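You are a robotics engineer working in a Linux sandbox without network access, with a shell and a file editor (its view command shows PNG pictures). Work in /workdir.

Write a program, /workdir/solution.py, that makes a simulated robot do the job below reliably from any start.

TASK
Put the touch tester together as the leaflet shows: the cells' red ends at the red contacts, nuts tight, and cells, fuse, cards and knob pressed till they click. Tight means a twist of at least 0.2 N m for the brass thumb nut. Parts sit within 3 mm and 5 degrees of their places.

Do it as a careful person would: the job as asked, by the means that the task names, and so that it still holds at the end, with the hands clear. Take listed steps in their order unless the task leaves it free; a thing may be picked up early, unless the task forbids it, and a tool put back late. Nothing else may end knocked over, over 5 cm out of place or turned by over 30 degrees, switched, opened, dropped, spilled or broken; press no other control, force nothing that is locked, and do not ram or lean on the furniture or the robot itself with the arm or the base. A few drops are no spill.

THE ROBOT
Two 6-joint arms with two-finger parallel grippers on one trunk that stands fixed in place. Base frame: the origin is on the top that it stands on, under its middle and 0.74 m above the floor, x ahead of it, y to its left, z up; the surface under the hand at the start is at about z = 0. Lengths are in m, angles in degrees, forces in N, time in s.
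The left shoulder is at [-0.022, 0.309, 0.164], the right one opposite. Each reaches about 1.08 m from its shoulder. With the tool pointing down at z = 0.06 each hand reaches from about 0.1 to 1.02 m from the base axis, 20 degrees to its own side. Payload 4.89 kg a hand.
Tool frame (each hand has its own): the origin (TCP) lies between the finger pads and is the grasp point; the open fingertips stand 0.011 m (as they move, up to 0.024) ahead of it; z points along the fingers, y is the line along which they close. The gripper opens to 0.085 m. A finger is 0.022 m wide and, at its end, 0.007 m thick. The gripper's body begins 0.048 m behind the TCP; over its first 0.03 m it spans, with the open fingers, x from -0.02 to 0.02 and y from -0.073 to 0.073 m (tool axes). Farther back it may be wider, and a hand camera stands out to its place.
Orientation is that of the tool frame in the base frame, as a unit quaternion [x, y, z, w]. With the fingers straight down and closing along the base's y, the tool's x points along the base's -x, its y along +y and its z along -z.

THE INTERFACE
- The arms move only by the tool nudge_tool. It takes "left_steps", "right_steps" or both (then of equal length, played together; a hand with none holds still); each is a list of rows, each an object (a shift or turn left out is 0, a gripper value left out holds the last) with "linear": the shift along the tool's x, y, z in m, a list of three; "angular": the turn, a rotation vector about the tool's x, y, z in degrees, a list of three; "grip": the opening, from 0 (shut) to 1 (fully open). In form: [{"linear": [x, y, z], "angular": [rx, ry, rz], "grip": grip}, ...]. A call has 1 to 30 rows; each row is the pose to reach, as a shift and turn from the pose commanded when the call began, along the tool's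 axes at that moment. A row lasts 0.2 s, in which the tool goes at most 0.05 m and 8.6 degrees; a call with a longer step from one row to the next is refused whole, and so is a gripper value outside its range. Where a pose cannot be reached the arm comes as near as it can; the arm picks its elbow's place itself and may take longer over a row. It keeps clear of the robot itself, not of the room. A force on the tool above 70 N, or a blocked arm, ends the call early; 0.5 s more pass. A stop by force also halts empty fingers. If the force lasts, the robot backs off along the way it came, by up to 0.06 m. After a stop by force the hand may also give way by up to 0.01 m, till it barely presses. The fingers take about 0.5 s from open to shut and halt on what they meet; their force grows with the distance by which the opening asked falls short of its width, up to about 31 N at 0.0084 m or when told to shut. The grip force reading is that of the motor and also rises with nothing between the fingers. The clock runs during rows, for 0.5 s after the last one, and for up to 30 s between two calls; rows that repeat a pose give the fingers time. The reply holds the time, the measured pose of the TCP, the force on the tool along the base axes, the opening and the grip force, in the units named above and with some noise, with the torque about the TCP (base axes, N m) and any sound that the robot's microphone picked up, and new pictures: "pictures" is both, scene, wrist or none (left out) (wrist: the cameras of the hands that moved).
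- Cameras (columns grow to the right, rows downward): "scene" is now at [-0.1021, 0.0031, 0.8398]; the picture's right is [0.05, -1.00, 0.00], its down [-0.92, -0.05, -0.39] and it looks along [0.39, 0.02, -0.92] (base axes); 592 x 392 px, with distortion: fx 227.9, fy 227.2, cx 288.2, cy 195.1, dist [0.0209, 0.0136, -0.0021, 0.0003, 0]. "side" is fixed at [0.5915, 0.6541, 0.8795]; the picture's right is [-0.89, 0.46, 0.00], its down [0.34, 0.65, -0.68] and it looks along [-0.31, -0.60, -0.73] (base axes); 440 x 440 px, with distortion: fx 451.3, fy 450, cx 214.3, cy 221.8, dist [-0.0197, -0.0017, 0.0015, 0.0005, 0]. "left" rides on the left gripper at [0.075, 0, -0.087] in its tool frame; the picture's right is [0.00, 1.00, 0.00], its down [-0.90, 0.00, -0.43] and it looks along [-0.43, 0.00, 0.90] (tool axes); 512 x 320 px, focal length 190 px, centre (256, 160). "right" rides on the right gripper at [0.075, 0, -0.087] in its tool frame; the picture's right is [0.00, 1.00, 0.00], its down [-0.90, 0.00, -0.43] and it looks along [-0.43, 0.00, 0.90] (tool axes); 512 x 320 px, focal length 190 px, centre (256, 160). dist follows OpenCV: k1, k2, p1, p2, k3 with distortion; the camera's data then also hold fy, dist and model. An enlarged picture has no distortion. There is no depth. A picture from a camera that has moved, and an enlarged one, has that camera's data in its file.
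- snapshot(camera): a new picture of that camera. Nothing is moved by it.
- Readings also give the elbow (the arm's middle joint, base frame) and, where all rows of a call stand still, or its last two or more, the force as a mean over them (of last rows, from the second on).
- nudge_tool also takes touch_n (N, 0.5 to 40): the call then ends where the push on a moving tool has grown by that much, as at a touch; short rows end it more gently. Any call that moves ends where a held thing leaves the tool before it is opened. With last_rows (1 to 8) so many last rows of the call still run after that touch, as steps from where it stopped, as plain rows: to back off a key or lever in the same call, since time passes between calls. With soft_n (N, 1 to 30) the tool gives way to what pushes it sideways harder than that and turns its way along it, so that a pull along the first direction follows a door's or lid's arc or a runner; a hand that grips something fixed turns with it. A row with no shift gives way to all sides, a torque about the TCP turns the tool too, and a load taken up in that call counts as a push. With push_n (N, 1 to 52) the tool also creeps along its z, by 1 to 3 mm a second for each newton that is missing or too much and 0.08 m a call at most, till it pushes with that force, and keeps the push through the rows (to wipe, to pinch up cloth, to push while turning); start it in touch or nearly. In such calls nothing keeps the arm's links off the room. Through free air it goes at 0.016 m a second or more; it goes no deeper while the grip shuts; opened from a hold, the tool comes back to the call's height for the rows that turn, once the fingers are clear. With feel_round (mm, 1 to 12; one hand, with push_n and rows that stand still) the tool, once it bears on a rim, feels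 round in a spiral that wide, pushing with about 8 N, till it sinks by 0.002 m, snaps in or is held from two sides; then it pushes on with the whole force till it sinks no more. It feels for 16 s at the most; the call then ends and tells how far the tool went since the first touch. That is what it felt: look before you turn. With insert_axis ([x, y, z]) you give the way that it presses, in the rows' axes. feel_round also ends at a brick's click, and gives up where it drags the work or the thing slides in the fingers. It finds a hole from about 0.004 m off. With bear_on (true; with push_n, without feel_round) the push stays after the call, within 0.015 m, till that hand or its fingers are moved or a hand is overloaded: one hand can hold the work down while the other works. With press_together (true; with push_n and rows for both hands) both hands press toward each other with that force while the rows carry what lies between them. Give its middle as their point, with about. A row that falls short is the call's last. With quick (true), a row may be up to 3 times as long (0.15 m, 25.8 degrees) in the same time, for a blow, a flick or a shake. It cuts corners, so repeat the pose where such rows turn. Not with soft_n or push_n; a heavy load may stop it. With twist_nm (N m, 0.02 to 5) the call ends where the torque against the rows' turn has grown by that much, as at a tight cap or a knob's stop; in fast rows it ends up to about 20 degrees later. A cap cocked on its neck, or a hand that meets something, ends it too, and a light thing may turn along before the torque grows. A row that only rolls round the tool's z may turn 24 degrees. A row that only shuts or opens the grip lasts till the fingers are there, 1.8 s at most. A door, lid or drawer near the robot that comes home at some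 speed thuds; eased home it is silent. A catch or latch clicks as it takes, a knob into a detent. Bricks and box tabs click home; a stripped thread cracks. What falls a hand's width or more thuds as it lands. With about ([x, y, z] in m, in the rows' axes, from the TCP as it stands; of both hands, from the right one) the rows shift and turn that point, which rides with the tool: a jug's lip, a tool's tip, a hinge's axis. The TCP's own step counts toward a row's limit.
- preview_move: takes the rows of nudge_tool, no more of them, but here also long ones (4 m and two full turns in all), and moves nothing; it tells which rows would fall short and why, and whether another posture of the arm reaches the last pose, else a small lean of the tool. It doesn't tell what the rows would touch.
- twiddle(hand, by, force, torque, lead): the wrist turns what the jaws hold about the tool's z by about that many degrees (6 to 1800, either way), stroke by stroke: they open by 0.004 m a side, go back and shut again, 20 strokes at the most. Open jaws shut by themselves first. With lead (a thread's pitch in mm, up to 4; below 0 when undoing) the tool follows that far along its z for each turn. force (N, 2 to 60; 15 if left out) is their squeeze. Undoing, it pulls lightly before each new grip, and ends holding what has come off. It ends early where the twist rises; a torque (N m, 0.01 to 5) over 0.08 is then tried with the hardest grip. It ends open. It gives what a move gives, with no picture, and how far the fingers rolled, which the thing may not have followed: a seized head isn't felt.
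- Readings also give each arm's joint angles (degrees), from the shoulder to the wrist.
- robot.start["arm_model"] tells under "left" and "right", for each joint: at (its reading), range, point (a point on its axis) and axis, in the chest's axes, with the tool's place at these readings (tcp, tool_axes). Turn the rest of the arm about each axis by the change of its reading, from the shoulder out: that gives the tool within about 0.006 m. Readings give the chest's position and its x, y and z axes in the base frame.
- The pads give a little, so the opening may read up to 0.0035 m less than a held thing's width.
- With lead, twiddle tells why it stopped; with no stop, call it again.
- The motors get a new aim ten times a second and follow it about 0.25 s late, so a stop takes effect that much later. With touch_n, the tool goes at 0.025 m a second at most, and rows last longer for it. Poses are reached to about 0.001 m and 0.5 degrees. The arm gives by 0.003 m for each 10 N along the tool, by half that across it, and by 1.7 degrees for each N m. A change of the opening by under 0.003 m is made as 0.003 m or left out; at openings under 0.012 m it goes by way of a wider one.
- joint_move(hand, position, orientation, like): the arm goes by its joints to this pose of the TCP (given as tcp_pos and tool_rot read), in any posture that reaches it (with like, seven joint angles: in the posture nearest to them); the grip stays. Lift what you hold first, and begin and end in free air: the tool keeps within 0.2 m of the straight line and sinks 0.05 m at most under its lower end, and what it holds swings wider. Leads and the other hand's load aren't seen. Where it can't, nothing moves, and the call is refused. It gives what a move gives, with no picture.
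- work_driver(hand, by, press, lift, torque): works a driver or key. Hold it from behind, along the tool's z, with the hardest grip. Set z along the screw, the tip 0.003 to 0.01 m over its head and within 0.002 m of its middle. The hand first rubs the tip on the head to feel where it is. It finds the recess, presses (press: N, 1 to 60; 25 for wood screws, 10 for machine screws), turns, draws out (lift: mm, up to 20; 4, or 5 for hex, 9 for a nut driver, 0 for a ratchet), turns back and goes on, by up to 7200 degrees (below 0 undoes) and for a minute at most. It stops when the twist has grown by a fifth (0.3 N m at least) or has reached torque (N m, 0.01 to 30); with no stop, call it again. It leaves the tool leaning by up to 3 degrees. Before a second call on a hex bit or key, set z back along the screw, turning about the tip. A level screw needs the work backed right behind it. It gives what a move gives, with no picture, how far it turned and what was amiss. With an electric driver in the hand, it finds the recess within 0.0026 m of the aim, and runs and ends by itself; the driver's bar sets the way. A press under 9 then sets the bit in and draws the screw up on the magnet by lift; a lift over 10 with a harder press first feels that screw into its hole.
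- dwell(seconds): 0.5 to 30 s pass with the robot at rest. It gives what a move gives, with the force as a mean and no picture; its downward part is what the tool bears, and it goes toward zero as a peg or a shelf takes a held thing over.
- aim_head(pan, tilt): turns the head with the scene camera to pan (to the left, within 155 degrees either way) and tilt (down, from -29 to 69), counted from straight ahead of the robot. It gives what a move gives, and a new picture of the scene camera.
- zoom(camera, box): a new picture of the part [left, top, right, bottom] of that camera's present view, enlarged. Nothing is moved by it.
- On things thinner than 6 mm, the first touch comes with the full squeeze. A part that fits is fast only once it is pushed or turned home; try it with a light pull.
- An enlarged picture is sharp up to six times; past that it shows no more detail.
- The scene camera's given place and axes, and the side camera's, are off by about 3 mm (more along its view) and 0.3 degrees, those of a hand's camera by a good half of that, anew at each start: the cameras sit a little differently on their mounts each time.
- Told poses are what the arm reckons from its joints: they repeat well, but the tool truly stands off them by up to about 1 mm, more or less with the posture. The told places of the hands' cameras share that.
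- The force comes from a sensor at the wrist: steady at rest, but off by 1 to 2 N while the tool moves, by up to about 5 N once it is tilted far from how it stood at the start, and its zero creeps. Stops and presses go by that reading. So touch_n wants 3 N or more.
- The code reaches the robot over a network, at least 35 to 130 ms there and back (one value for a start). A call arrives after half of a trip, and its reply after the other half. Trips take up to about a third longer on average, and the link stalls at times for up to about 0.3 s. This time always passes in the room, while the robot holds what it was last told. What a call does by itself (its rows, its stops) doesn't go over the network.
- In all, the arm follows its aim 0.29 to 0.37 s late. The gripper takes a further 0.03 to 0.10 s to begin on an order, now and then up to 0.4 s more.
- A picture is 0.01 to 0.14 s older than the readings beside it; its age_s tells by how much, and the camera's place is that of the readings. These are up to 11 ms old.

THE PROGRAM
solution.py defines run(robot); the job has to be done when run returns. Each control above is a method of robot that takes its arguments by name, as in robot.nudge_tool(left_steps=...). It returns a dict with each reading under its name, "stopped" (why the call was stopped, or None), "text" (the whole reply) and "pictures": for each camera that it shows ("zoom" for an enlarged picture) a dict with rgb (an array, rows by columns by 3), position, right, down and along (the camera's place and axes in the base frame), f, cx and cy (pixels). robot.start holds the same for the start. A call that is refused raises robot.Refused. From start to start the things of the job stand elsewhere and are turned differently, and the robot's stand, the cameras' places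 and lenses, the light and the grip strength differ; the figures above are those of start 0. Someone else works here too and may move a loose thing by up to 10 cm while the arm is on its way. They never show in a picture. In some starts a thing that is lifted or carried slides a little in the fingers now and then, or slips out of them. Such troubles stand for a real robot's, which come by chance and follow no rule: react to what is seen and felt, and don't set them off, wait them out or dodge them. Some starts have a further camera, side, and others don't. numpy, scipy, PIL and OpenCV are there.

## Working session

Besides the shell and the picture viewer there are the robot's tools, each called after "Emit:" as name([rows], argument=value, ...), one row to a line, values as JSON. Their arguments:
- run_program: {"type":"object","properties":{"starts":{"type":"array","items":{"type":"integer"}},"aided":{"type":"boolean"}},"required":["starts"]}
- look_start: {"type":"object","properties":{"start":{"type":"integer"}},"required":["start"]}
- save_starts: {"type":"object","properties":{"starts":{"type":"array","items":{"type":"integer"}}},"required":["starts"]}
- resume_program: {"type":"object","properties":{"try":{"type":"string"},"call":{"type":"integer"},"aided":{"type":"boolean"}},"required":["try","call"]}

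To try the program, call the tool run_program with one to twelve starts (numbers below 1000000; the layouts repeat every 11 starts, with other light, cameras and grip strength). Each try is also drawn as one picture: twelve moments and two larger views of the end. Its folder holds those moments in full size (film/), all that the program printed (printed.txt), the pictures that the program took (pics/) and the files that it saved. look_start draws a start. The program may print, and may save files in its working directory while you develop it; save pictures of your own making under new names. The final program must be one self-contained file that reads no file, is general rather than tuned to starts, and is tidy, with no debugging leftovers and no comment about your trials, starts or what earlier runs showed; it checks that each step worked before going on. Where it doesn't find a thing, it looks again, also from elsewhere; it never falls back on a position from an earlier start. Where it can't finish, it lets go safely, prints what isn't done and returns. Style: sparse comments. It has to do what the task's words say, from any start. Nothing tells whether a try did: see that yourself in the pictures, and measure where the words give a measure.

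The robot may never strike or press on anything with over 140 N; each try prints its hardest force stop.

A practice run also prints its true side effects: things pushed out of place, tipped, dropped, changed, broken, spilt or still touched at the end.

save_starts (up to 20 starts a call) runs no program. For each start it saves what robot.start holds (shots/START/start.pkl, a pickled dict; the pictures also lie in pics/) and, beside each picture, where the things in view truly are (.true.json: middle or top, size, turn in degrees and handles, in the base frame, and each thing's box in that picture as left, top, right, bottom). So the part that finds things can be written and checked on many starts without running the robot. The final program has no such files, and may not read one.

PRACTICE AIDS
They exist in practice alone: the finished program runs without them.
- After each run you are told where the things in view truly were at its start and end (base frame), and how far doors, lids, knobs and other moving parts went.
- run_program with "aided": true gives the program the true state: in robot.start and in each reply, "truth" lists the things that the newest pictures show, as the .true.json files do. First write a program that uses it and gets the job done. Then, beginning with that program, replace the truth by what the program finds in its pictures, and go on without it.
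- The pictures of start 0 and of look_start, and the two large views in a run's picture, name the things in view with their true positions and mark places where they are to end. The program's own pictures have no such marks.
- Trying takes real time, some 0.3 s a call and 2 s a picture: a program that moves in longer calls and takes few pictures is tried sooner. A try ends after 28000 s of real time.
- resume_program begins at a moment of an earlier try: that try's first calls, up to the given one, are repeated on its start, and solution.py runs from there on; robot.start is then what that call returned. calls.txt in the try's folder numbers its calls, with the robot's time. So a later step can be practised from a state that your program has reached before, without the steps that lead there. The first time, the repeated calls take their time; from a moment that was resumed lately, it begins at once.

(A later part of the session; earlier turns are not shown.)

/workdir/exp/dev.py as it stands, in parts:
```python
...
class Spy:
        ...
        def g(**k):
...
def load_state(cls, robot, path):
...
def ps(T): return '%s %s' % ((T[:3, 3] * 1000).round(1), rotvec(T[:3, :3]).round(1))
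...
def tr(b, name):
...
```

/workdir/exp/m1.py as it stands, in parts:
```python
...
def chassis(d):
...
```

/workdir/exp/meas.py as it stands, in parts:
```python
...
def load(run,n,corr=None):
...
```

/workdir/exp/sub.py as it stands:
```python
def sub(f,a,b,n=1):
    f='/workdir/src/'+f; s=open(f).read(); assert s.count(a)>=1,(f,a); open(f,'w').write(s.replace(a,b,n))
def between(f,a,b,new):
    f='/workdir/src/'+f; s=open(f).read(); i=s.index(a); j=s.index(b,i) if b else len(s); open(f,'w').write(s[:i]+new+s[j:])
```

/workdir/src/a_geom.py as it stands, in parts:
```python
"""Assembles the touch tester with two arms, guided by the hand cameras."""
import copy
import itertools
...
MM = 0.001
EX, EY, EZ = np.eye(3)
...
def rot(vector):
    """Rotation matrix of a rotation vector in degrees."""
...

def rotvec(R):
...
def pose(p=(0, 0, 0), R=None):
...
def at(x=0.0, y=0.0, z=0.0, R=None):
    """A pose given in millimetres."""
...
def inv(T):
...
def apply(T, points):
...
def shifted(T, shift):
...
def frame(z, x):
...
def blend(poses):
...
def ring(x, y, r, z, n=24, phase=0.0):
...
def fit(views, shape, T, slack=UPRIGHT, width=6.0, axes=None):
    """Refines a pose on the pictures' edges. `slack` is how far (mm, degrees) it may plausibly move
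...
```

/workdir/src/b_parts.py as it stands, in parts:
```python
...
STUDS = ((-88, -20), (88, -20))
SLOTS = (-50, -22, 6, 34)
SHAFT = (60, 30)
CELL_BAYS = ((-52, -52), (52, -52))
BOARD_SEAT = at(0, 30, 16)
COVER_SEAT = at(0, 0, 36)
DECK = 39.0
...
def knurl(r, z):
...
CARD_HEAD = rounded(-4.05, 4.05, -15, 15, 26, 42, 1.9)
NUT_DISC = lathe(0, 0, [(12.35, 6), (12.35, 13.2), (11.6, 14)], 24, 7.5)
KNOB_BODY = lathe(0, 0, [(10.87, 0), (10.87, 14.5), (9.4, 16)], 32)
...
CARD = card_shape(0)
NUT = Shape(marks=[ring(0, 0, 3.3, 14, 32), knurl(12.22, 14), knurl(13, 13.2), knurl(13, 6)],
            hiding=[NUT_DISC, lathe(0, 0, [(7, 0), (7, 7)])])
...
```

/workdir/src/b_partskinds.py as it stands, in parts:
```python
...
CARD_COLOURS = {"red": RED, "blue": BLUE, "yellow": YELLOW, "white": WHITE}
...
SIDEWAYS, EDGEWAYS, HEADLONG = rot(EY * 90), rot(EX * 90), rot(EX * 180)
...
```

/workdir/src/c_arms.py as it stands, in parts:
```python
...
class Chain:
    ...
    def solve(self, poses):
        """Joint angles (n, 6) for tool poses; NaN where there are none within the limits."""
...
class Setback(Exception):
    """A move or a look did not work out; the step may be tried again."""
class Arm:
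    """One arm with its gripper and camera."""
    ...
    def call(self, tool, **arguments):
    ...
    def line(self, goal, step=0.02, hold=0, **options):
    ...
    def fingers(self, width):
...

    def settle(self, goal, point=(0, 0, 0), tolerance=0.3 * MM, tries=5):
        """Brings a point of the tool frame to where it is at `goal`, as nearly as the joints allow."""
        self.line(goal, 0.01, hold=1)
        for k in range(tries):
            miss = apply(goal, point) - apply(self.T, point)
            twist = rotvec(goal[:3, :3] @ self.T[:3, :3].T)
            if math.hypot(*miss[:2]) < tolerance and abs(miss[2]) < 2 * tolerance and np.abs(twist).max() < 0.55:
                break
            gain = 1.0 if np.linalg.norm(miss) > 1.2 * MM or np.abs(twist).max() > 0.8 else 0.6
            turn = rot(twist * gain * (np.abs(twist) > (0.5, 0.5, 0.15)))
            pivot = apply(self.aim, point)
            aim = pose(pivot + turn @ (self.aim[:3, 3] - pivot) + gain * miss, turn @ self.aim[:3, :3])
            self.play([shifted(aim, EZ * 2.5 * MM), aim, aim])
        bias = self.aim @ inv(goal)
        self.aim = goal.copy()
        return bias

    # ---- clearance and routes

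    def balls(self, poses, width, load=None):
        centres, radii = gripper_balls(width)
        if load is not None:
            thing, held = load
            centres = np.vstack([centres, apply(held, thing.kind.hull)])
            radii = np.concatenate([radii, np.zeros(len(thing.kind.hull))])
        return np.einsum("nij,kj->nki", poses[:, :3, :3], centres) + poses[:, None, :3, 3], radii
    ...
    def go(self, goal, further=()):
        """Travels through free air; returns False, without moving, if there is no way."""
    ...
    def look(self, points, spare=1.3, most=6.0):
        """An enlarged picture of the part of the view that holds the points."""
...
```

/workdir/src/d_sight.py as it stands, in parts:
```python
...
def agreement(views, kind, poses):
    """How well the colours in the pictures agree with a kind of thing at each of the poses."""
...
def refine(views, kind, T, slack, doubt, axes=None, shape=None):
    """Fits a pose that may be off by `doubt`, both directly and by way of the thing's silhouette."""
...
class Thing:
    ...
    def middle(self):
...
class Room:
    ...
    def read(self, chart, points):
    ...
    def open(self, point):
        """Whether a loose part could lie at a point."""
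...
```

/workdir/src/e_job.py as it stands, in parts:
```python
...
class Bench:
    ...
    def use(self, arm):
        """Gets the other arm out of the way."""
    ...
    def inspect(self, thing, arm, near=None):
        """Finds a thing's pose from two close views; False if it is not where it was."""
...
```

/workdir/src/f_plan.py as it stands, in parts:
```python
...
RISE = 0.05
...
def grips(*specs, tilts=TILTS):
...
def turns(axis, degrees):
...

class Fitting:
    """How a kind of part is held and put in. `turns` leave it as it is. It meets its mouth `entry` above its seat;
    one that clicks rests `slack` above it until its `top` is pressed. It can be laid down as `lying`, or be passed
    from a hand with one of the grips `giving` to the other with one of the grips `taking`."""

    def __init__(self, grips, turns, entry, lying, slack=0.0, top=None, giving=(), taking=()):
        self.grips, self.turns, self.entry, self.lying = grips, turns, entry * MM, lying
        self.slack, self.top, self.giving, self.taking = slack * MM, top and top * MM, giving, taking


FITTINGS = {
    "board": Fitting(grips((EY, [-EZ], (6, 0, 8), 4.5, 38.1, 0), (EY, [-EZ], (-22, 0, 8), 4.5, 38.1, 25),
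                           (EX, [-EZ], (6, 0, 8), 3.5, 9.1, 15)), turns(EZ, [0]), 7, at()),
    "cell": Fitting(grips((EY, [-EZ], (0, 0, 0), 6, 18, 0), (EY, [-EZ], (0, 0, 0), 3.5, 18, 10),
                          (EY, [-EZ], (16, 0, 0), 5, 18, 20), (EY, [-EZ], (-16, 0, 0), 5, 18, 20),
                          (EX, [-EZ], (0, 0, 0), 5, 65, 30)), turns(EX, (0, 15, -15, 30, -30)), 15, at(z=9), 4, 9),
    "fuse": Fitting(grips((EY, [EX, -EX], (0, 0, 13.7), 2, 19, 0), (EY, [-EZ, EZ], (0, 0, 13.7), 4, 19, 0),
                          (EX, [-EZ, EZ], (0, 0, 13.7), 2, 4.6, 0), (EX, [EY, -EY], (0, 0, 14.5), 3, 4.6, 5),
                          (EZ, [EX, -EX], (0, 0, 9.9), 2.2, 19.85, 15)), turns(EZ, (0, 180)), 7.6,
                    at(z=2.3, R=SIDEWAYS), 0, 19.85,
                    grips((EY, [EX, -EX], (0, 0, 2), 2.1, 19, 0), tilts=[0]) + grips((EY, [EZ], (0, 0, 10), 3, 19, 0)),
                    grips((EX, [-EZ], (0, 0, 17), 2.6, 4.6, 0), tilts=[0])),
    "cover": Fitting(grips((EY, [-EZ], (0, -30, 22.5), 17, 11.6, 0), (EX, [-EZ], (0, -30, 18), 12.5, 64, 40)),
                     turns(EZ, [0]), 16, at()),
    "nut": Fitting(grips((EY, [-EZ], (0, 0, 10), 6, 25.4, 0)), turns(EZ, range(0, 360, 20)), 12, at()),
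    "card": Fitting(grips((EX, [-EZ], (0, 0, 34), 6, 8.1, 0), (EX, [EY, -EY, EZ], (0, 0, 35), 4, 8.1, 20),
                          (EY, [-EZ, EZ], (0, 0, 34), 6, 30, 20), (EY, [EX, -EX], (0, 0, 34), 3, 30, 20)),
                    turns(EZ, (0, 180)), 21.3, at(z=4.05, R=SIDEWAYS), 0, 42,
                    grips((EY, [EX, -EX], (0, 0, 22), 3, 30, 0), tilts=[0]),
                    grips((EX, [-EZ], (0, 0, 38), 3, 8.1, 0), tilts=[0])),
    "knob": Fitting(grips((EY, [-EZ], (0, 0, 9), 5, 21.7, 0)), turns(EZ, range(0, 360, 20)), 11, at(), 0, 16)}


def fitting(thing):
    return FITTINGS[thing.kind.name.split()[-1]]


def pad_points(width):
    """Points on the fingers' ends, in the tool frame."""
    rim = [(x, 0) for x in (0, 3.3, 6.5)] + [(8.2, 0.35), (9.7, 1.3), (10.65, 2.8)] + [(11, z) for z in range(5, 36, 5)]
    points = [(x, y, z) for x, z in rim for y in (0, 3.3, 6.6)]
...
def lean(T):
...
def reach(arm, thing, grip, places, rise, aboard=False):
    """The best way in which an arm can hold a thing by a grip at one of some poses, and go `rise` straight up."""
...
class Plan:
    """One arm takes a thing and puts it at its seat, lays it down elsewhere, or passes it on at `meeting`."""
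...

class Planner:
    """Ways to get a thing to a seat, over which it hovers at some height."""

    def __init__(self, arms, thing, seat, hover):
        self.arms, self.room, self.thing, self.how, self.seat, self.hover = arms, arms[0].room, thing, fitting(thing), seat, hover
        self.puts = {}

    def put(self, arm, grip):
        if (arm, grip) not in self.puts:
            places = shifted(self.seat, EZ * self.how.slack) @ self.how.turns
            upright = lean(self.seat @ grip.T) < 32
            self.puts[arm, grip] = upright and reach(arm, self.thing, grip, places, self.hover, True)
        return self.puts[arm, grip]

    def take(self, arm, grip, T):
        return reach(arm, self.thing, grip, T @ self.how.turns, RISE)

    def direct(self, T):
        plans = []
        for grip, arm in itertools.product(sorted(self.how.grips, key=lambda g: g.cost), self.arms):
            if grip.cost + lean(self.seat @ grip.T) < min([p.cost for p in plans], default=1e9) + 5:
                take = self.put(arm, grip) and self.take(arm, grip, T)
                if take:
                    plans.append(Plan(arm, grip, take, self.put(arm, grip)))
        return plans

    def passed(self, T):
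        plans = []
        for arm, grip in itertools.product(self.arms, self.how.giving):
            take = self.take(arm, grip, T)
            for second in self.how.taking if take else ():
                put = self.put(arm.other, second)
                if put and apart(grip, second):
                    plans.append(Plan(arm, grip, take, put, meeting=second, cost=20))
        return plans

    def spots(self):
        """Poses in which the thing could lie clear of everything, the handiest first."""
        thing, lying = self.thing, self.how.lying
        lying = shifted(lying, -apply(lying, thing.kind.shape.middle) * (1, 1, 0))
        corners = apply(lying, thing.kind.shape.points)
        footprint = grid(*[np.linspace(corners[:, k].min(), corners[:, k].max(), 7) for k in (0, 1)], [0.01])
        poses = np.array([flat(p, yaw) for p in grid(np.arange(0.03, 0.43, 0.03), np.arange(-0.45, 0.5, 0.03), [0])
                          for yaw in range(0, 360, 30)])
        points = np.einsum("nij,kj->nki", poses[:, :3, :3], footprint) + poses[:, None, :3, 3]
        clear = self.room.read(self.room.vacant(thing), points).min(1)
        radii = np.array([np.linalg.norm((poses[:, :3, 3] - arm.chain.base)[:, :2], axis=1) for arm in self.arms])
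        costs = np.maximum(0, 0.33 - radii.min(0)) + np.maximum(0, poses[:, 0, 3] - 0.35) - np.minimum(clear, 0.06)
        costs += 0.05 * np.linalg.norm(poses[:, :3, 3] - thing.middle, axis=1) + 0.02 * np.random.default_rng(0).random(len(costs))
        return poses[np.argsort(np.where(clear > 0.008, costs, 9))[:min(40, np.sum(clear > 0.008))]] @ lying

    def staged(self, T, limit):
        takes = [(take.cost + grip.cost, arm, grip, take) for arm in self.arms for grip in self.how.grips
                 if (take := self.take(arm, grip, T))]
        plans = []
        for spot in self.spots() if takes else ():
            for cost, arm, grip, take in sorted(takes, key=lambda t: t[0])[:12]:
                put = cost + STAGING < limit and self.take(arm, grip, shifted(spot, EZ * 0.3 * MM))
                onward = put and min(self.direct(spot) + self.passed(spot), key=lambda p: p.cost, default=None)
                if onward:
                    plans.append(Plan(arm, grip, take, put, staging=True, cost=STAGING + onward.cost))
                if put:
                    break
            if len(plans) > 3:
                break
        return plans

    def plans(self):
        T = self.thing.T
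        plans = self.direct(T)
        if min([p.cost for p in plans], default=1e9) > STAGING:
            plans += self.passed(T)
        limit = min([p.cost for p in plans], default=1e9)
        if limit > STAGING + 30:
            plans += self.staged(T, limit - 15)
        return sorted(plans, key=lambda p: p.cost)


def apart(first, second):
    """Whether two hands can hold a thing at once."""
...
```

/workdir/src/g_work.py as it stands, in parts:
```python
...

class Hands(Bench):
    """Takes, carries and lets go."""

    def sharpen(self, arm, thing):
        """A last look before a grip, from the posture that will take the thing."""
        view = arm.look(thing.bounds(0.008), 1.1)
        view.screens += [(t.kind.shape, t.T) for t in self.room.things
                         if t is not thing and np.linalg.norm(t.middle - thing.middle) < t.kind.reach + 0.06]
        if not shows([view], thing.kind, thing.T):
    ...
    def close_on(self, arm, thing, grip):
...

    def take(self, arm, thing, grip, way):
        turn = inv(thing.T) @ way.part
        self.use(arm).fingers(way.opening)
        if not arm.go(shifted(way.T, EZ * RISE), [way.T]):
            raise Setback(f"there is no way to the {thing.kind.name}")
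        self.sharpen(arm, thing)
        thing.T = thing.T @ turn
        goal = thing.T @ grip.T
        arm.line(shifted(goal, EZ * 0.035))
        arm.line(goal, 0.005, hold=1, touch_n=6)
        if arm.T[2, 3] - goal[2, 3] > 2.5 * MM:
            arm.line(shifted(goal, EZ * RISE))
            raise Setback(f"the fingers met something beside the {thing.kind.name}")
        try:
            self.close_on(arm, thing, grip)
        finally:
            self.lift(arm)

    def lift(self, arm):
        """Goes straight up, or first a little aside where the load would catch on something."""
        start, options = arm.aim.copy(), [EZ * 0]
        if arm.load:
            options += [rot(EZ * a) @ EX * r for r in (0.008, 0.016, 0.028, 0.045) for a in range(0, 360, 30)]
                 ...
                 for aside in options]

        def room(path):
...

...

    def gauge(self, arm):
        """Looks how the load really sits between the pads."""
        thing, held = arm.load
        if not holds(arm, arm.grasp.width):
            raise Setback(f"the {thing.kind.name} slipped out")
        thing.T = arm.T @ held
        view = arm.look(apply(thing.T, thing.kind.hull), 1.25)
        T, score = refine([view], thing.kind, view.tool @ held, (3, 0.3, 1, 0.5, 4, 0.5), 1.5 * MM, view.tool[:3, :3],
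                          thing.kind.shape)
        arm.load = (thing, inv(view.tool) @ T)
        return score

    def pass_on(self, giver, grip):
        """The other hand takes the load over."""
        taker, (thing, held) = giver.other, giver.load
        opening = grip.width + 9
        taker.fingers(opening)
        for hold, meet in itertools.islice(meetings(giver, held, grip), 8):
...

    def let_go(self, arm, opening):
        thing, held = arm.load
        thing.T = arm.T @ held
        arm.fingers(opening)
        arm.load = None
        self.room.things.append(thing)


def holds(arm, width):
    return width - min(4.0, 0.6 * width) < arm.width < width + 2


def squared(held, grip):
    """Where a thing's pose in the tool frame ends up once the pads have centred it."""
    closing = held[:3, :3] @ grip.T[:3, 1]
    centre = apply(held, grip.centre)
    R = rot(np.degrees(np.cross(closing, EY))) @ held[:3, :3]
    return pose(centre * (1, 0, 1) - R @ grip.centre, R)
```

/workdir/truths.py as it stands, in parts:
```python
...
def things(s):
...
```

```bash
cd /workdir && python - <<'E'
exec(open('exp/sub.py').read())
sub('b_parts.py',"knurl(12.22, 14), knurl(13, 13.2), knurl(13, 6)","knurl(12.33, 14), knurl(13.06, 13.2), knurl(13.06, 5)")
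sub('b_parts.py',"[(12.35, 6), (12.35, 13.2), (11.6, 14)]","[(12.4, 5), (12.4, 13.2), (11.7, 14)]")
E
python exp/n2.py | head -10
```

```text
[2.41102018e+02 5.15722816e+02 2.63256727e-01] [ 0.19233849 -0.0254646  -4.36278802] 0.4873441457748413
 single [ 0.00971078 -0.15939219  0.27088003] [-0.19862528 -0.01640149 -4.42957428] 0.7163915634155273
 single [-0.70296687 -0.06131312  0.04858678] [ 0.21581626  0.86750546 -4.51192801] 0.7516087889671326
 single [-0.07669996 -0.12046941 -0.56742964] [-0.23093155  0.41771843 -4.48347461] 0.5688996911048889
348 [128.890172    12.91128439  72.93837973] [ 0.88517552 -1.50268523 -3.31973348] [-2.05516952 -1.29788057  0.11686154] 0.8002551794052124
349 [128.74363199  12.80597214  72.82111085] [ 0.75275649 -1.61057062 -3.43458664] [-2.99595547  0.2393966   0.11461429] 0.734550416469574
352 [127.38560821  12.73329982  57.82127461] [ 0.7201699  -1.17140023 -2.9082097 ] [1.13791343 0.60610869 0.06048672] 0.8048611879348755
[2.41139986e+02 5.15833720e+02 3.05584160e-06] 0.73 [(74, 0.01), (292, 0.002), (307, 0.027), (148, 0.128)]
[2.40704137e+02 5.15561412e+02 1.13589822e-06] 0.75 [(74, 0.002), (291, -0.016), (303, -0.015), (154, 0.129)]
[ 2.41086649e+02  5.15615595e+02 -1.70281998e-06] 0.55 [(66, 0.008), (262, 0.07), (273, -0.033), (130, 0.061)]
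```

```bash
cd /workdir && python - <<'E'
exec(open('exp/sub.py').read())
between('f_plan.py','class Fitting:','def fitting(thing)','''class Fitting:
    """How a kind of part is held and put in; lengths are given in millimetres.

    turns: leave it as it is. lying: how it is laid down. giving, taking: grips for passing it from hand to hand.
    hover, entry, inside: heights above its seat at which it is clear of the tester, meets its mouth, and is surely in.
    asides: shifts of the hand that show the seat. top: where it is pressed. lean: how far the tool may lean."""

    def __init__(self, grips, turns, lying, hover, entry, inside, top=None, giving=(), taking=(),
                 asides=((-22, 0),), lean=32.0, push=10.0):
        self.grips, self.turns, self.lying, self.giving, self.taking = grips, turns, lying, giving, taking
        self.hover, self.entry, self.inside, self.top = hover * MM, entry * MM, inside * MM, top and top * MM
        self.asides, self.lean, self.push = asides, lean, push


FITTINGS = {
    "board": Fitting(grips((EY, [-EZ], (6, 0, 8), 4.5, 38.1, 0), (EY, [-EZ], (-22, 0, 8), 4.5, 38.1, 25),
                           (EX, [-EZ], (6, 0, 8), 3.5, 9.1, 15)),
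                     turns(EZ, [0]), at(), 52, 7, 2, asides=((0, 0),)),
    "cell": Fitting(grips((EY, [-EZ], (0, 0, 0), 6, 18, 0), (EY, [-EZ], (0, 0, 0), 3.5, 18, 10),
                          (EY, [-EZ], (16, 0, 0), 5, 18, 20), (EY, [-EZ], (-16, 0, 0), 5, 18, 20),
                          (EX, [-EZ], (0, 0, 0), 5, 65, 30)),
                    turns(EX, (0, 15, -15, 30, -30)), at(z=9), 55, 15, 7.5, top=9),
    "fuse": Fitting(grips((EY, [EX, -EX], (0, 0, 13.7), 2, 19, 0), (EY, [-EZ, EZ], (0, 0, 13.7), 4, 19, 0),
                          (EX, [-EZ, EZ], (0, 0, 13.7), 2, 4.6, 0), (EX, [EY, -EY], (0, 0, 14.5), 3, 4.6, 5),
                          (EZ, [EX, -EX], (0, 0, 9.9), 2.2, 19.85, 15)),
                    turns(EZ, (0, 180)), at(z=2.3, R=SIDEWAYS), 57, 8, 6.5, top=19.85, push=14,
                    giving=grips((EY, [EX, -EX], (0, 0, 2), 2.1, 19, 0), tilts=[0]) + grips((EY, [EZ], (0, 0, 10), 3, 19, 0)),
                    taking=grips((EX, [-EZ], (0, 0, 17), 2.6, 4.6, 0), tilts=[0])),
    "cover": Fitting(grips((EY, [-EZ], (0, -30, 22.5), 17, 11.6, 0), (EX, [-EZ], (0, -30, 18), 12.5, 64, 40)),
                     turns(EZ, [0]), at(), 34, 16, 2, asides=((0, 100), (0, -100), (-110, 0))),
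    "nut": Fitting(grips((EY, [-EZ], (0, 0, 9.5), 5.5, 25.4, 0)), turns(EZ, range(0, 360, 15)), at(), 30, 12.5, 12, lean=1),
    "card": Fitting(grips((EX, [-EZ], (0, 0, 34), 6, 8.1, 0), (EX, [EY, -EY, EZ], (0, 0, 35), 4, 8.1, 20),
                          (EY, [-EZ, EZ], (0, 0, 34), 6, 30, 20), (EY, [EX, -EX], (0, 0, 34), 3, 30, 20)),
                    turns(EZ, (0, 180)), at(z=4.05, R=SIDEWAYS), 57, 21.3, 9, top=42, push=14,
                    giving=grips((EY, [EX, -EX], (0, 0, 22), 3, 30, 0), tilts=[0]),
                    taking=grips((EX, [-EZ], (0, 0, 38), 3, 8.1, 0), tilts=[0])),
    "knob": Fitting(grips((EY, [-EZ], (0, 0, 9), 5, 21.7, 0)), turns(EZ, range(0, 360, 20)), at(), 35, 11, 9, top=16, push=14)}


''')
between('f_plan.py','class Planner:','    def spots(self)','''class Planner:
    """Ways to get a thing to a seat; `tried` counts how often each arm and grip has been used on it in vain."""

    def __init__(self, arms, thing, seat, tried):
        self.arms, self.room, self.thing, self.how = arms, arms[0].room, thing, fitting(thing)
        self.seat, self.tried, self.puts = seat, tried, {}

    def put(self, arm, grip):
        if (arm, grip) not in self.puts:
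            places = shifted(self.seat, EZ * self.how.inside / 2) @ self.how.turns
            places = places[lean(places @ grip.T) < self.how.lean]
            self.puts[arm, grip] = len(places) and reach(arm, self.thing, grip, places, self.how.hover, True)
        return self.puts[arm, grip]

    def take(self, arm, grip, T):
        way = reach(arm, self.thing, grip, T @ self.how.turns, RISE)
        if way and T is self.thing.T:
            way.cost += 12 * self.tried[arm, grip]
        return way

    def direct(self, T):
        plans = []
        for grip, arm in itertools.product(sorted(self.how.grips, key=lambda g: g.cost), self.arms):
            if grip.cost + lean(self.seat @ self.how.turns @ grip.T).min() < min([p.cost for p in plans], default=1e9) + 5:
                take = self.put(arm, grip) and self.take(arm, grip, T)
                if take:
                    plans.append(Plan(arm, grip, take, self.put(arm, grip)))
        return plans

    def passed(self, T):
        plans = []
        for arm, grip in itertools.product(self.arms, self.how.giving):
            take = self.take(arm, grip, T)
            for second in self.how.taking if take else ():
                put = self.put(arm.other, second)
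                if put and apart(grip, second):
                    plans.append(Plan(arm, grip, take, put, meeting=second, cost=20))
        return plans

''')
sub('f_plan.py','''    def spots(self):
        """Poses in which the thing could lie clear of everything, the handiest first."""
        thing, lying = self.thing, self.how.lying
''','''    def spots(self, lying):
        """Poses in which the thing could lie clear of everything, the handiest first."""
        thing = self.thing
''')
sub('f_plan.py',"for spot in self.spots() if takes else ():","for spot in self.spots(self.how.lying) if takes else ():")
sub('f_plan.py','''    def plans(self):
''','''    def berths(self, arm, grip):
        """Ways to lay down a thing that is held by a grip."""
        for lying in [self.how.lying, *[pose(R=T[:3, :3]) for T in self.thing.kind.rests]]:
            lying = shifted(lying, -EZ * apply(lying, self.thing.kind.hull)[:, 2].min())
            yield from filter(None, (self.take(arm, grip, spot) for spot in self.spots(lying)))

    def plans(self):
''')
between('c_arms.py','    def settle(self','    # ---- clearance','''    def sink(self, goal, heights):
        """Comes down over a pose in stages and learns how far the arm stands off its aim; returns what to aim at."""
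        aim = goal
        for height in heights:
            self.line(shifted(aim, EZ * height), 0.008, hold=1)
            here = shifted(self.T, EZ * (goal[2, 3] - self.T[2, 3]))
            aim = blend([aim] + [goal @ inv(here) @ aim] * 3)
        return aim

''')
between('g_work.py','    def take(self','    def lift(self','''    def take(self, arm, thing, grip, way):
        turn = inv(thing.T) @ way.part
        self.use(arm).fingers(way.opening)
        if not arm.go(shifted(way.T, EZ * RISE), [way.T]):
            raise Setback(f"there is no way to the {thing.kind.name}")
        self.sharpen(arm, thing)
        thing.T = thing.T @ turn
        goal = thing.T @ grip.T
        try:
            arm.line(arm.sink(goal, (0.042, 0.034)), 0.004, hold=1, touch_n=6)
            if arm.T[2, 3] - goal[2, 3] > 2.5 * MM:
                raise Setback(f"the fingers met something beside the {thing.kind.name}")
            self.close_on(arm, thing, grip)
        finally:
            self.lift(arm)
        still_held(arm)

''')
between('g_work.py','    def gauge(self','    def pass_on','''    def gauge(self, arm):
        """Looks how the load really sits between the pads, where it may have slid."""
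        thing, held = still_held(arm)
        thing.T, kind = arm.T @ held, thing.kind
        view = arm.look(np.vstack([apply(thing.T, kind.hull) + (0, 0, z) for z in (0.004, -0.008)]), 1.2)
        pivot = pose(apply(held, arm.grasp.centre))
        slack = (4, 0.3, 4, 0.5, 6, 5 if len(kind.phases) > 1 else 0.5)
        fits = []
        for x, z, turn in SLIDES:
            start = view.tool @ pivot @ at(x, 0, z, rot(EY * turn)) @ inv(pivot) @ held
            T, score = refine([view], kind, start, slack, 1.5 * MM, view.tool[:3, :3], kind.shape)
            fits.append((score * agreement([view], kind, T[None])[0] ** 0.3 - 0.03 * bool(fits), T))
        score, T = max(fits, key=lambda f: f[0])
        arm.load = (thing, inv(view.tool) @ T)
        return score

''')
sub('g_work.py','''class Hands(Bench):''','''SLIDES = ((0, 0, 0), (4, 0, 0), (-4, 0, 0), (0, 5, 0), (0, 0, 9), (0, 0, -9))


class Hands(Bench):''')
between('g_work.py','    def let_go(self','def squared','''    def let_go(self, arm, opening):
        thing, held = arm.load
        thing.T = arm.T @ held
        arm.fingers(opening)
        arm.load = None
        self.room.things.append(thing)

    def lay_down(self, arm, ways):
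        """Puts the load on the mat by the first of some ways that is open."""
        thing = arm.load[0]
        self.use(arm)
        way = next((w for w in itertools.islice(ways, 6) if arm.go(shifted(w.T, EZ * RISE), [w.T])), None)
        if way is None:
            raise Setback(f"there is nowhere to lay the {thing.kind.name} down")
        self.gauge(arm)
        goal = shifted(way.T, -EZ * apply(way.T @ arm.load[1], thing.kind.hull)[:, 2].min())
        arm.line(shifted(goal, EZ * 0.022), 0.008)
        arm.line(shifted(goal, -EZ * min(0.003, max(0.0, apply(goal, pad_points(arm.width))[:, 2].min()))), 0.0015, touch_n=4)
        still_held(arm)
        self.let_go(arm, way.opening)
        self.lift(arm)


def holds(arm, width):
    return width - min(4.0, 0.6 * width) < arm.width < width + 2


def still_held(arm):
    if not holds(arm, arm.grasp.width):
        raise Setback(f"the {arm.load[0].kind.name} slipped out of the fingers")
    return arm.load


''')
E
cat > src/h_job.py <<'E'


# ---------------------------------------------------------------- the assembly

STEPS = [("board", BOARD_SEAT), *[("cell", at(x, y, 21)) for x, y in CELL_BAYS], ("fuse", at(0, -52, 10)),
         ("cover", COVER_SEAT), *[("nut", at(x, y, DECK)) for x, y in STUDS],
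         *[(colour + " card", at(x, 30, 17.7)) for colour, x in zip(CARD_COLOURS, SLOTS)], ("knob", at(*SHAFT, 41))]
ROUNDS = 9


class Job(Hands):
    def __init__(self, robot):
        super().__init__(robot)
        self.chassis = None
        self.tried = collections.Counter()

    def members(self):
        return [self.chassis] + [thing for thing in self.room.things if thing.seat is not None]

    def face(self):
        """The part by which the tester is recognised."""
        return next((thing for thing in self.members() if thing.kind.name == "cover"), self.chassis)

    def move_tester(self, T):
        change = T @ inv(self.face().T)
        for thing in self.members():
            thing.T = change @ thing.T

    def planner(self, thing, seat):
        return Planner(self.arms, thing, self.chassis.T @ seat, self.tried)

    def fetch(self, name, seat):
        """Returns the arm that holds the part ready, or None if it was laid down for a better grip."""
        thing, arm = self.find(name)
        plans = self.planner(thing, seat).plans()
        if plans and plans[0].arm is not arm:
            if not self.inspect(thing, plans[0].arm, shifted(plans[0].take.T, EZ * RISE)):
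                raise Setback(f"the {name} is no longer where it was")
            plans = self.planner(thing, seat).plans()
        if not plans:
            thing.doubts += 1
            raise Setback(f"the {name} cannot be gripped where it lies")
        plan = plans[0]
        self.tried[plan.arm, plan.grip] += 1
        self.take(plan.arm, thing, plan.grip, plan.take)
        if plan.staging:
            self.lay_down(plan.arm, itertools.chain([plan.put], self.planner(thing, seat).berths(plan.arm, plan.grip)))
            return None
        if plan.meeting:
            self.pass_on(plan.arm, plan.meeting)
            return plan.arm.other
        return plan.arm

    def register(self, arm, way, seat):
        """With the load over the tester, sees exactly where the tester stands."""
        thing, face, views = arm.load[0], self.face(), []
        how, level = fitting(thing), frame(-EZ, way.T[:3, 0])
        target = apply(self.chassis.T @ seat, thing.kind.shape.middle * (1, 1, 0))
        for aside in (*how.asides, None):
            if len(views) < (2 if aside else 1) and arm.go(shifted(way.T, EZ * how.hover + level[:, :2] @ (aside or (0, 0)) * MM)):
                still_held(arm)
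                view = arm.look(target + ring(0, 0, thing.kind.reach + 0.035, 0, 8), 1.0)
                view.screens += [(thing.kind.shape, view.tool @ arm.load[1])]
                view.screens += [(t.kind.shape, t.T) for t in self.room.things if t is not face and t is not self.chassis
                                 and np.linalg.norm(t.middle - target) < 0.3]
                views.append(view)
        if not views:
            raise Setback(f"there is no way to the seat of the {thing.kind.name}")
        T, score = max((fit(views, face.kind.shape, face.T, (3, 3, 0.4, 0.1, 0.1, 1), width) for width in (4, 9)),
                       key=lambda f: f[1])
        if score < 0.35:
            self.lost_tester = True
            raise Setback("the tester is no longer where it was")
        self.move_tester(T)

    def insert(self, arm, way, turn, seat):
        """Lowers the load into its seat; False if it came down on something else."""
        thing = arm.load[0]
        how, place = fitting(thing), self.chassis.T @ seat @ turn
        if not arm.go(shifted(place @ inv(arm.load[1]), EZ * how.hover)):
            raise Setback(f"there is no way to the seat of the {thing.kind.name}")
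        arm.line(shifted(arm.aim, -EZ * (how.hover - how.entry - 0.02)), 0.008, hold=1)
        self.gauge(arm)
        goal = place @ inv(arm.load[1])
        aim = arm.sink(goal, how.entry + np.array([0.014, 0.009, 0.004]))
        arm.line(shifted(aim, -EZ * 0.004), 0.0015, hold=1, touch_n=how.push)
        return arm.T[2, 3] - goal[2, 3] < how.inside
E
sed -i 's/^import copy$/import collections\nimport copy/' src/a_geom.py
cat > exp/e13.py <<'E'
def rel(arm, goal): return '%s F %s' % (((arm.T[:3, 3] - goal[:3, 3]) * 1000).round(2), np.round(arm.force, 1))
def find(b, name):
    t = [t for t in b.room.things if t.kind.name == name and t.seat is None][0]; t.doubts = 0
    arm = b.arms[int(t.middle[1] < 0)]
    print(name, 'inspect', b.inspect(t, arm), ps(t.T), tr(b, name)); return t, arm
Job.find = find
sink0 = Arm.sink
def sink(self, goal, heights):
    aim = goal
    for height in heights:
        self.line(shifted(aim, EZ * height), 0.008, hold=1)
        print('   sink', ((self.T[:3, 3] - goal[:3, 3] - EZ * height) * 1000).round(2), rotvec(self.T[:3, :3] @ goal[:3, :3].T).round(2))
        here = shifted(self.T, EZ * (goal[2, 3] - self.T[2, 3]))
        aim = blend([aim] + [goal @ inv(here) @ aim] * 3)
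    self.goal = goal
    return aim
Arm.sink = sink
gauge0 = Hands.gauge
def gauge(b, arm):
    s = gauge0(b, arm); t = arm.load[0]
    print(' gauge', round(s, 2), ps(arm.load[1] @ arm.grasp.T), 'at', (apply(arm.T @ arm.load[1], t.kind.shape.middle) * 1000).round(1), tr(b, t.kind.name)); return s
Hands.gauge = gauge
def bring(b, name, seat):
    arm = None
    while arm is None: arm = b.fetch(name, seat)
    t = arm.load[0]; way = b.planner(t, seat).put(arm, arm.grasp)
    turn = pose(R=(inv(b.chassis.T @ seat) @ way.part)[:3, :3]); T0 = b.face().T
    b.register(arm, way, seat); print(' unit', ps(inv(T0) @ b.face().T))
    b.spy.echo = True
    ok = b.insert(arm, way, turn, seat); print(' insert', ok, rel(arm, arm.goal), rotvec(arm.T[:3, :3] @ arm.goal[:3, :3].T).round(2))
    return t, arm, way
def state(robot, path):
    b = load_state(Job, robot, path); b.chassis = [t for t in b.room.things if t.kind.name == 'chassis'][0]; return b
def run(robot):
    b = state(robot, '/workdir/runs/023_start12/s4.st')
    t, arm, way = bring(b, 'nut', STEPS[5][1]); goal = arm.goal
    print('== call', b.spy.n, arm.chain.solve(arm.T).round())
    for k in range(4):
        r = arm.call('twiddle', hand=arm.name, by=1800, torque=0.26, lead=1.0); print(' twiddle', rel(arm, goal), arm.width, rotvec(arm.T[:3, :3] @ goal[:3, :3].T).round(1))
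        arm.aim = arm.T.copy(); arm.look(apply(goal @ arm.load[1], t.kind.hull), 2); print(tr(b, 'nut'), tr(b, 'chassis'))
E
./build.sh exp/dev.py exp/e13.py
```

```text
1900 solution.py
```

Emit:
resume_program(try="023_start12", call=272, aided=true)

```text
start 12: the program crashed; ended at 372 s after 11 calls; force stops 0; side effects: none; picture: runs/024_start12/film.png
truly, at the start (base frame, m): touch tester chassis middle [0.218, 0.006, 0.026], turned -18.0 degrees; main board middle [0.04, -0.215, 0.028], turned -3.0 degrees; tester cover middle [0.219, 0.249, 0.014], turned -88.0 degrees; cell middle [0.288, -0.458, 0.009], turned -126.0 degrees; cell middle [0.345, -0.406, 0.009], turned 40.0 degrees; fuse middle [0.362, -0.248, 0.003], turned 127.0 degrees; brass thumb nut middle [0.289, 0.418, 0.007], turned -91.0 degrees; brass thumb nut middle [0.24, 0.515, 0.007], turned -4.0 degrees; round knob middle [0.349, 0.426, 0.008], turned -157.0 degrees; red model card middle [0.247, -0.183, 0.026], turned -87.0 degrees; blue model card middle [0.252, -0.279, 0.026], turned -87.0 degrees; yellow model card middle [0.25, -0.247, 0.026], turned -87.0 degrees; white model card middle [0.246, -0.152, 0.026], turned -87.0 degrees; tester leaflet middle [0.514, 0.011, 0.133], turned -104.0 degrees; sealed cragfil carton middle [0.567, -0.435, 0.052], turned -93.0 degrees; sealed cragfil carton middle [0.573, -0.56, 0.052], turned -88.0 degrees
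truly, at the end (base frame, m): touch tester chassis middle [0.218, 0.006, 0.026], turned -18.0 degrees; main board middle [0.227, 0.034, 0.034], turned -18.0 degrees; tester cover middle [0.28, 0.592, 0.019], turned -2.0 degrees; cell middle [0.251, -0.06, 0.021], turned -18.0 degrees; cell middle [0.152, -0.028, 0.021], turned -18.0 degrees; brass thumb nut middle [0.285, 0.419, 0.007], turned -92.0 degrees; brass thumb nut middle [0.249, 0.509, 0.008], turned 7.0 degrees; round knob middle [0.349, 0.426, 0.008], turned -157.0 degrees; red model card middle [0.247, -0.183, 0.026], turned -87.0 degrees; blue model card middle [0.252, -0.279, 0.026], turned -87.0 degrees; yellow model card middle [0.25, -0.247, 0.026], turned -87.0 degrees; white model card middle [0.246, -0.152, 0.026], turned -87.0 degrees; sealed ampelvo carton middle [0.565, 0.565, 0.051], turned -90.0 degrees; sealed ampelvo carton middle [0.569, 0.44, 0.051], turned -88.0 degrees; sealed cragfil carton middle [0.573, -0.56, 0.052], turned -88.0 degrees; sealed cragfil carton middle [0.567, -0.435, 0.052], turned -93.0 degrees
nut inspect False [241.3 517.1  -0.7] [0. 0. 0.] [([285.0, 419.0, 7.0], -92.0, 0), ([240.0, 515.0, 7.0], -4.0, 0)]
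Traceback (most recent call last):
  File "solution.py", line 1896, in run
    t, arm, way = bring(b, 'nut', STEPS[5][1]); goal = arm.goal
                  ~~~~~^^^^^^^^^^^^^^^^^^^^^^^
  File "solution.py", line 1885, in bring
    while arm is None: arm = b.fetch(name, seat)
                             ~~~~~~~^^^^^^^^^^^^
  File "solution.py", line 1769, in fetch
    self.take(plan.arm, thing, plan.grip, plan.take)
    ~~~~~~~~~^^^^^^^^^^^^^^^^^^^^^^^^^^^^^^^^^^^^^^^
  File "solution.py", line 1606, in take
    self.sharpen(arm, thing)
    ~~~~~~~~~~~~^^^^^^^^^^^^
  File "solution.py", line 1588, in sharpen
    raise Setback(f"the {thing.kind.name} is no longer where it was")
<run_path>.Setback: the nut is no longer where it was
```

```bash
cd /workdir && grep -nE "^(28[5-9]|29[0-3])\b" runs/023_start12/calls.txt | cut -c1-110; python - <<'E'
import pickle
p='/workdir/runs/023_start12/s4.st'; st=pickle.load(open(p,'rb')); st['n']=290; pickle.dump(st,open(p,'wb'))
E
```

```text
285:285 367.9 s nudge_tool
286:286 369.0 s nudge_tool
287:287 369.0 s zoom
288:288 369.1 s zoom
289:289 369.2 s zoom
290:290 369.3 s zoom
291:291 371.8 s nudge_tool
292:292 372.0 s preview_move
293:293 376.1 s nudge_tool
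```

Emit:
resume_program(try="023_start12", call=290, aided=true)

```text
start 12: the program ran to its end; ended at 647 s after 69 calls; force stops 0; side effects: none; picture: runs/025_start12/film.png
truly, at the start (base frame, m): touch tester chassis middle [0.218, 0.006, 0.026], turned -18.0 degrees; main board middle [0.04, -0.215, 0.028], turned -3.0 degrees; tester cover middle [0.219, 0.249, 0.014], turned -88.0 degrees; cell middle [0.288, -0.458, 0.009], turned -126.0 degrees; cell middle [0.345, -0.406, 0.009], turned 40.0 degrees; fuse middle [0.362, -0.248, 0.003], turned 127.0 degrees; brass thumb nut middle [0.289, 0.418, 0.007], turned -91.0 degrees; brass thumb nut middle [0.24, 0.515, 0.007], turned -4.0 degrees; round knob middle [0.349, 0.426, 0.008], turned -157.0 degrees; red model card middle [0.247, -0.183, 0.026], turned -87.0 degrees; blue model card middle [0.252, -0.279, 0.026], turned -87.0 degrees; yellow model card middle [0.25, -0.247, 0.026], turned -87.0 degrees; white model card middle [0.246, -0.152, 0.026], turned -87.0 degrees; tester leaflet middle [0.514, 0.011, 0.133], turned -104.0 degrees; sealed cragfil carton middle [0.567, -0.435, 0.052], turned -93.0 degrees; sealed cragfil carton middle [0.573, -0.56, 0.052], turned -88.0 degrees
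truly, at the end (base frame, m): touch tester chassis middle [0.217, 0.005, 0.026], turned -17.0 degrees; main board middle [0.226, 0.033, 0.034], turned -17.0 degrees; tester cover middle [0.217, 0.004, 0.05], turned -17.0 degrees; cell middle [0.251, -0.06, 0.021], turned -17.0 degrees; cell middle [0.152, -0.03, 0.021], turned -17.0 degrees; fuse middle [0.202, -0.045, 0.021], turned 163.0 degrees; brass thumb nut middle [0.127, 0.011, 0.046], turned -140.0 degrees; brass thumb nut middle [0.328, 0.211, 0.007], turned -60.0 degrees; round knob middle [0.349, 0.426, 0.008], turned -157.0 degrees; red model card middle [0.247, -0.183, 0.026], turned -87.0 degrees; blue model card middle [0.252, -0.279, 0.026], turned -87.0 degrees; yellow model card middle [0.25, -0.247, 0.026], turned -87.0 degrees; white model card middle [0.246, -0.152, 0.026], turned -87.0 degrees; ribbed board rest middle [0.087, -0.229, 0.007], turned -85.0 degrees; slotted card holder middle [0.249, -0.215, 0.009], turned -87.0 degrees; sealed ampelvo carton middle [0.565, 0.565, 0.051], turned -90.0 degrees
nut inspect True [241.5 516.3   0. ] [ 0.  -0.  -4.2] [([289.0, 418.0, 7.0], -91.0, 0), ([240.0, 515.0, 7.0], -4.0, 0)]
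   sink [-0.42 -0.04 -0.22] [ 0.11 -0.19  0.09]
   sink [-0.42  0.16 -0.02] [ 0.11 -0.19  0.09]
 gauge 0.79 [ 0.6 -0.1 -0.1] [-0.1  0.8 -0.2] at [328.8 210.4  57.8] [([289.0, 418.0, 7.0], -91.0, 0), ([328.0, 211.0, 58.0], -60.0, 0)]
nut inspect True [289.7 418.3   0. ] [-0.   0.   0.1] [([289.0, 418.0, 7.0], -91.0, 0), ([328.0, 211.0, 7.0], -60.0, 0)]
preview: right hand would fall short: row 27 (row 27: the arm would meet the robot's body; short by 0.004 m and 0.0 degrees; no clear posture reaches the last pose from 
preview: right hand would fall short: row 27 (row 27: the arm would meet the robot's body; short by 0.006 m and 0.0 degrees; no clear posture reaches the last pose from 
   sink [ 0.05 -0.    0.15] [ 0.24  0.24 -0.02]
   sink [ 0.35 -0.    0.15] [ 0.24  0.24 -0.02]
 unit [-0.4  0.  -0.1] [ 0.  -0.   0.4]
 gauge 0.83 [0.7 0.  0.1] [0.  0.3 0.1] at [127.2  12.1  79.3] [([127.0, 12.0, 79.0], -123.0, 0), ([328.0, 211.0, 7.0], -60.0, 0)]
   sink [-0.3   0.26 -0.06] [ 0.27  0.58 -0.13]
   sink [-0.4  -1.04 -0.16] [ 0.19  0.01 -0.13]
   sink [ 0.    0.16 -0.26] [ 0.19  0.01 -0.13]
 insert True [0.3  0.06 6.04] F [1.8 1.  0.2] [ 0.19  0.01 -0.13]
== call 351 [[ 63.   5. 129. 134.  90.   6.]]
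  [352] twiddle | fingers rolled: 1040.0 / strokes: 7
 twiddle [-0.6  -0.74  2.14] F [ 0.7  1.  -0.1] 38.5 [   0.2   -0.  -140. ]
[([128.0, 13.0, 49.0], -84.0, 0), ([328.0, 211.0, 7.0], -60.0, 0)] [([218.0, 5.0, 26.0], -18.0, 0)]
  [354] twiddle | fingers rolled: 900.0 / strokes: 6
 twiddle [-0.7  -1.54 -0.46] F [ 0.5  1.6 -0.1] 38.5 [   0.3    0.  -140. ]
[([127.0, 12.0, 47.0], 96.0, 0), ([328.0, 211.0, 7.0], -60.0, 0)] [([217.0, 5.0, 26.0], -17.0, 0)]
  [356] twiddle | fingers rolled: 227.0 / strokes: 4 / stopped: the twist at the wrist rose to the torque asked for
 twiddle [-1.2  -2.84 -1.26] F [0.4 1.8 0.3] 38.0 [-0.1 -0.3 27.3]
[([127.0, 12.0, 46.0], -139.0, 0), ([328.0, 211.0, 7.0], -60.0, 0)] [([217.0, 5.0, 26.0], -17.0, 0)]
  [358] twiddle | fingers rolled: 57.0 / strokes: 4 / stopped: the twist at the wrist rose to the torque asked for
 twiddle [-1.2  -2.64 -1.76] F [0.3 0.5 0.5] 38.0 [  0.2  -0.1 -35.8]
[([127.0, 11.0, 46.0], -140.0, 0), ([328.0, 211.0, 7.0], -60.0, 0)] [([217.0, 5.0, 26.0], -17.0, 0)]
```

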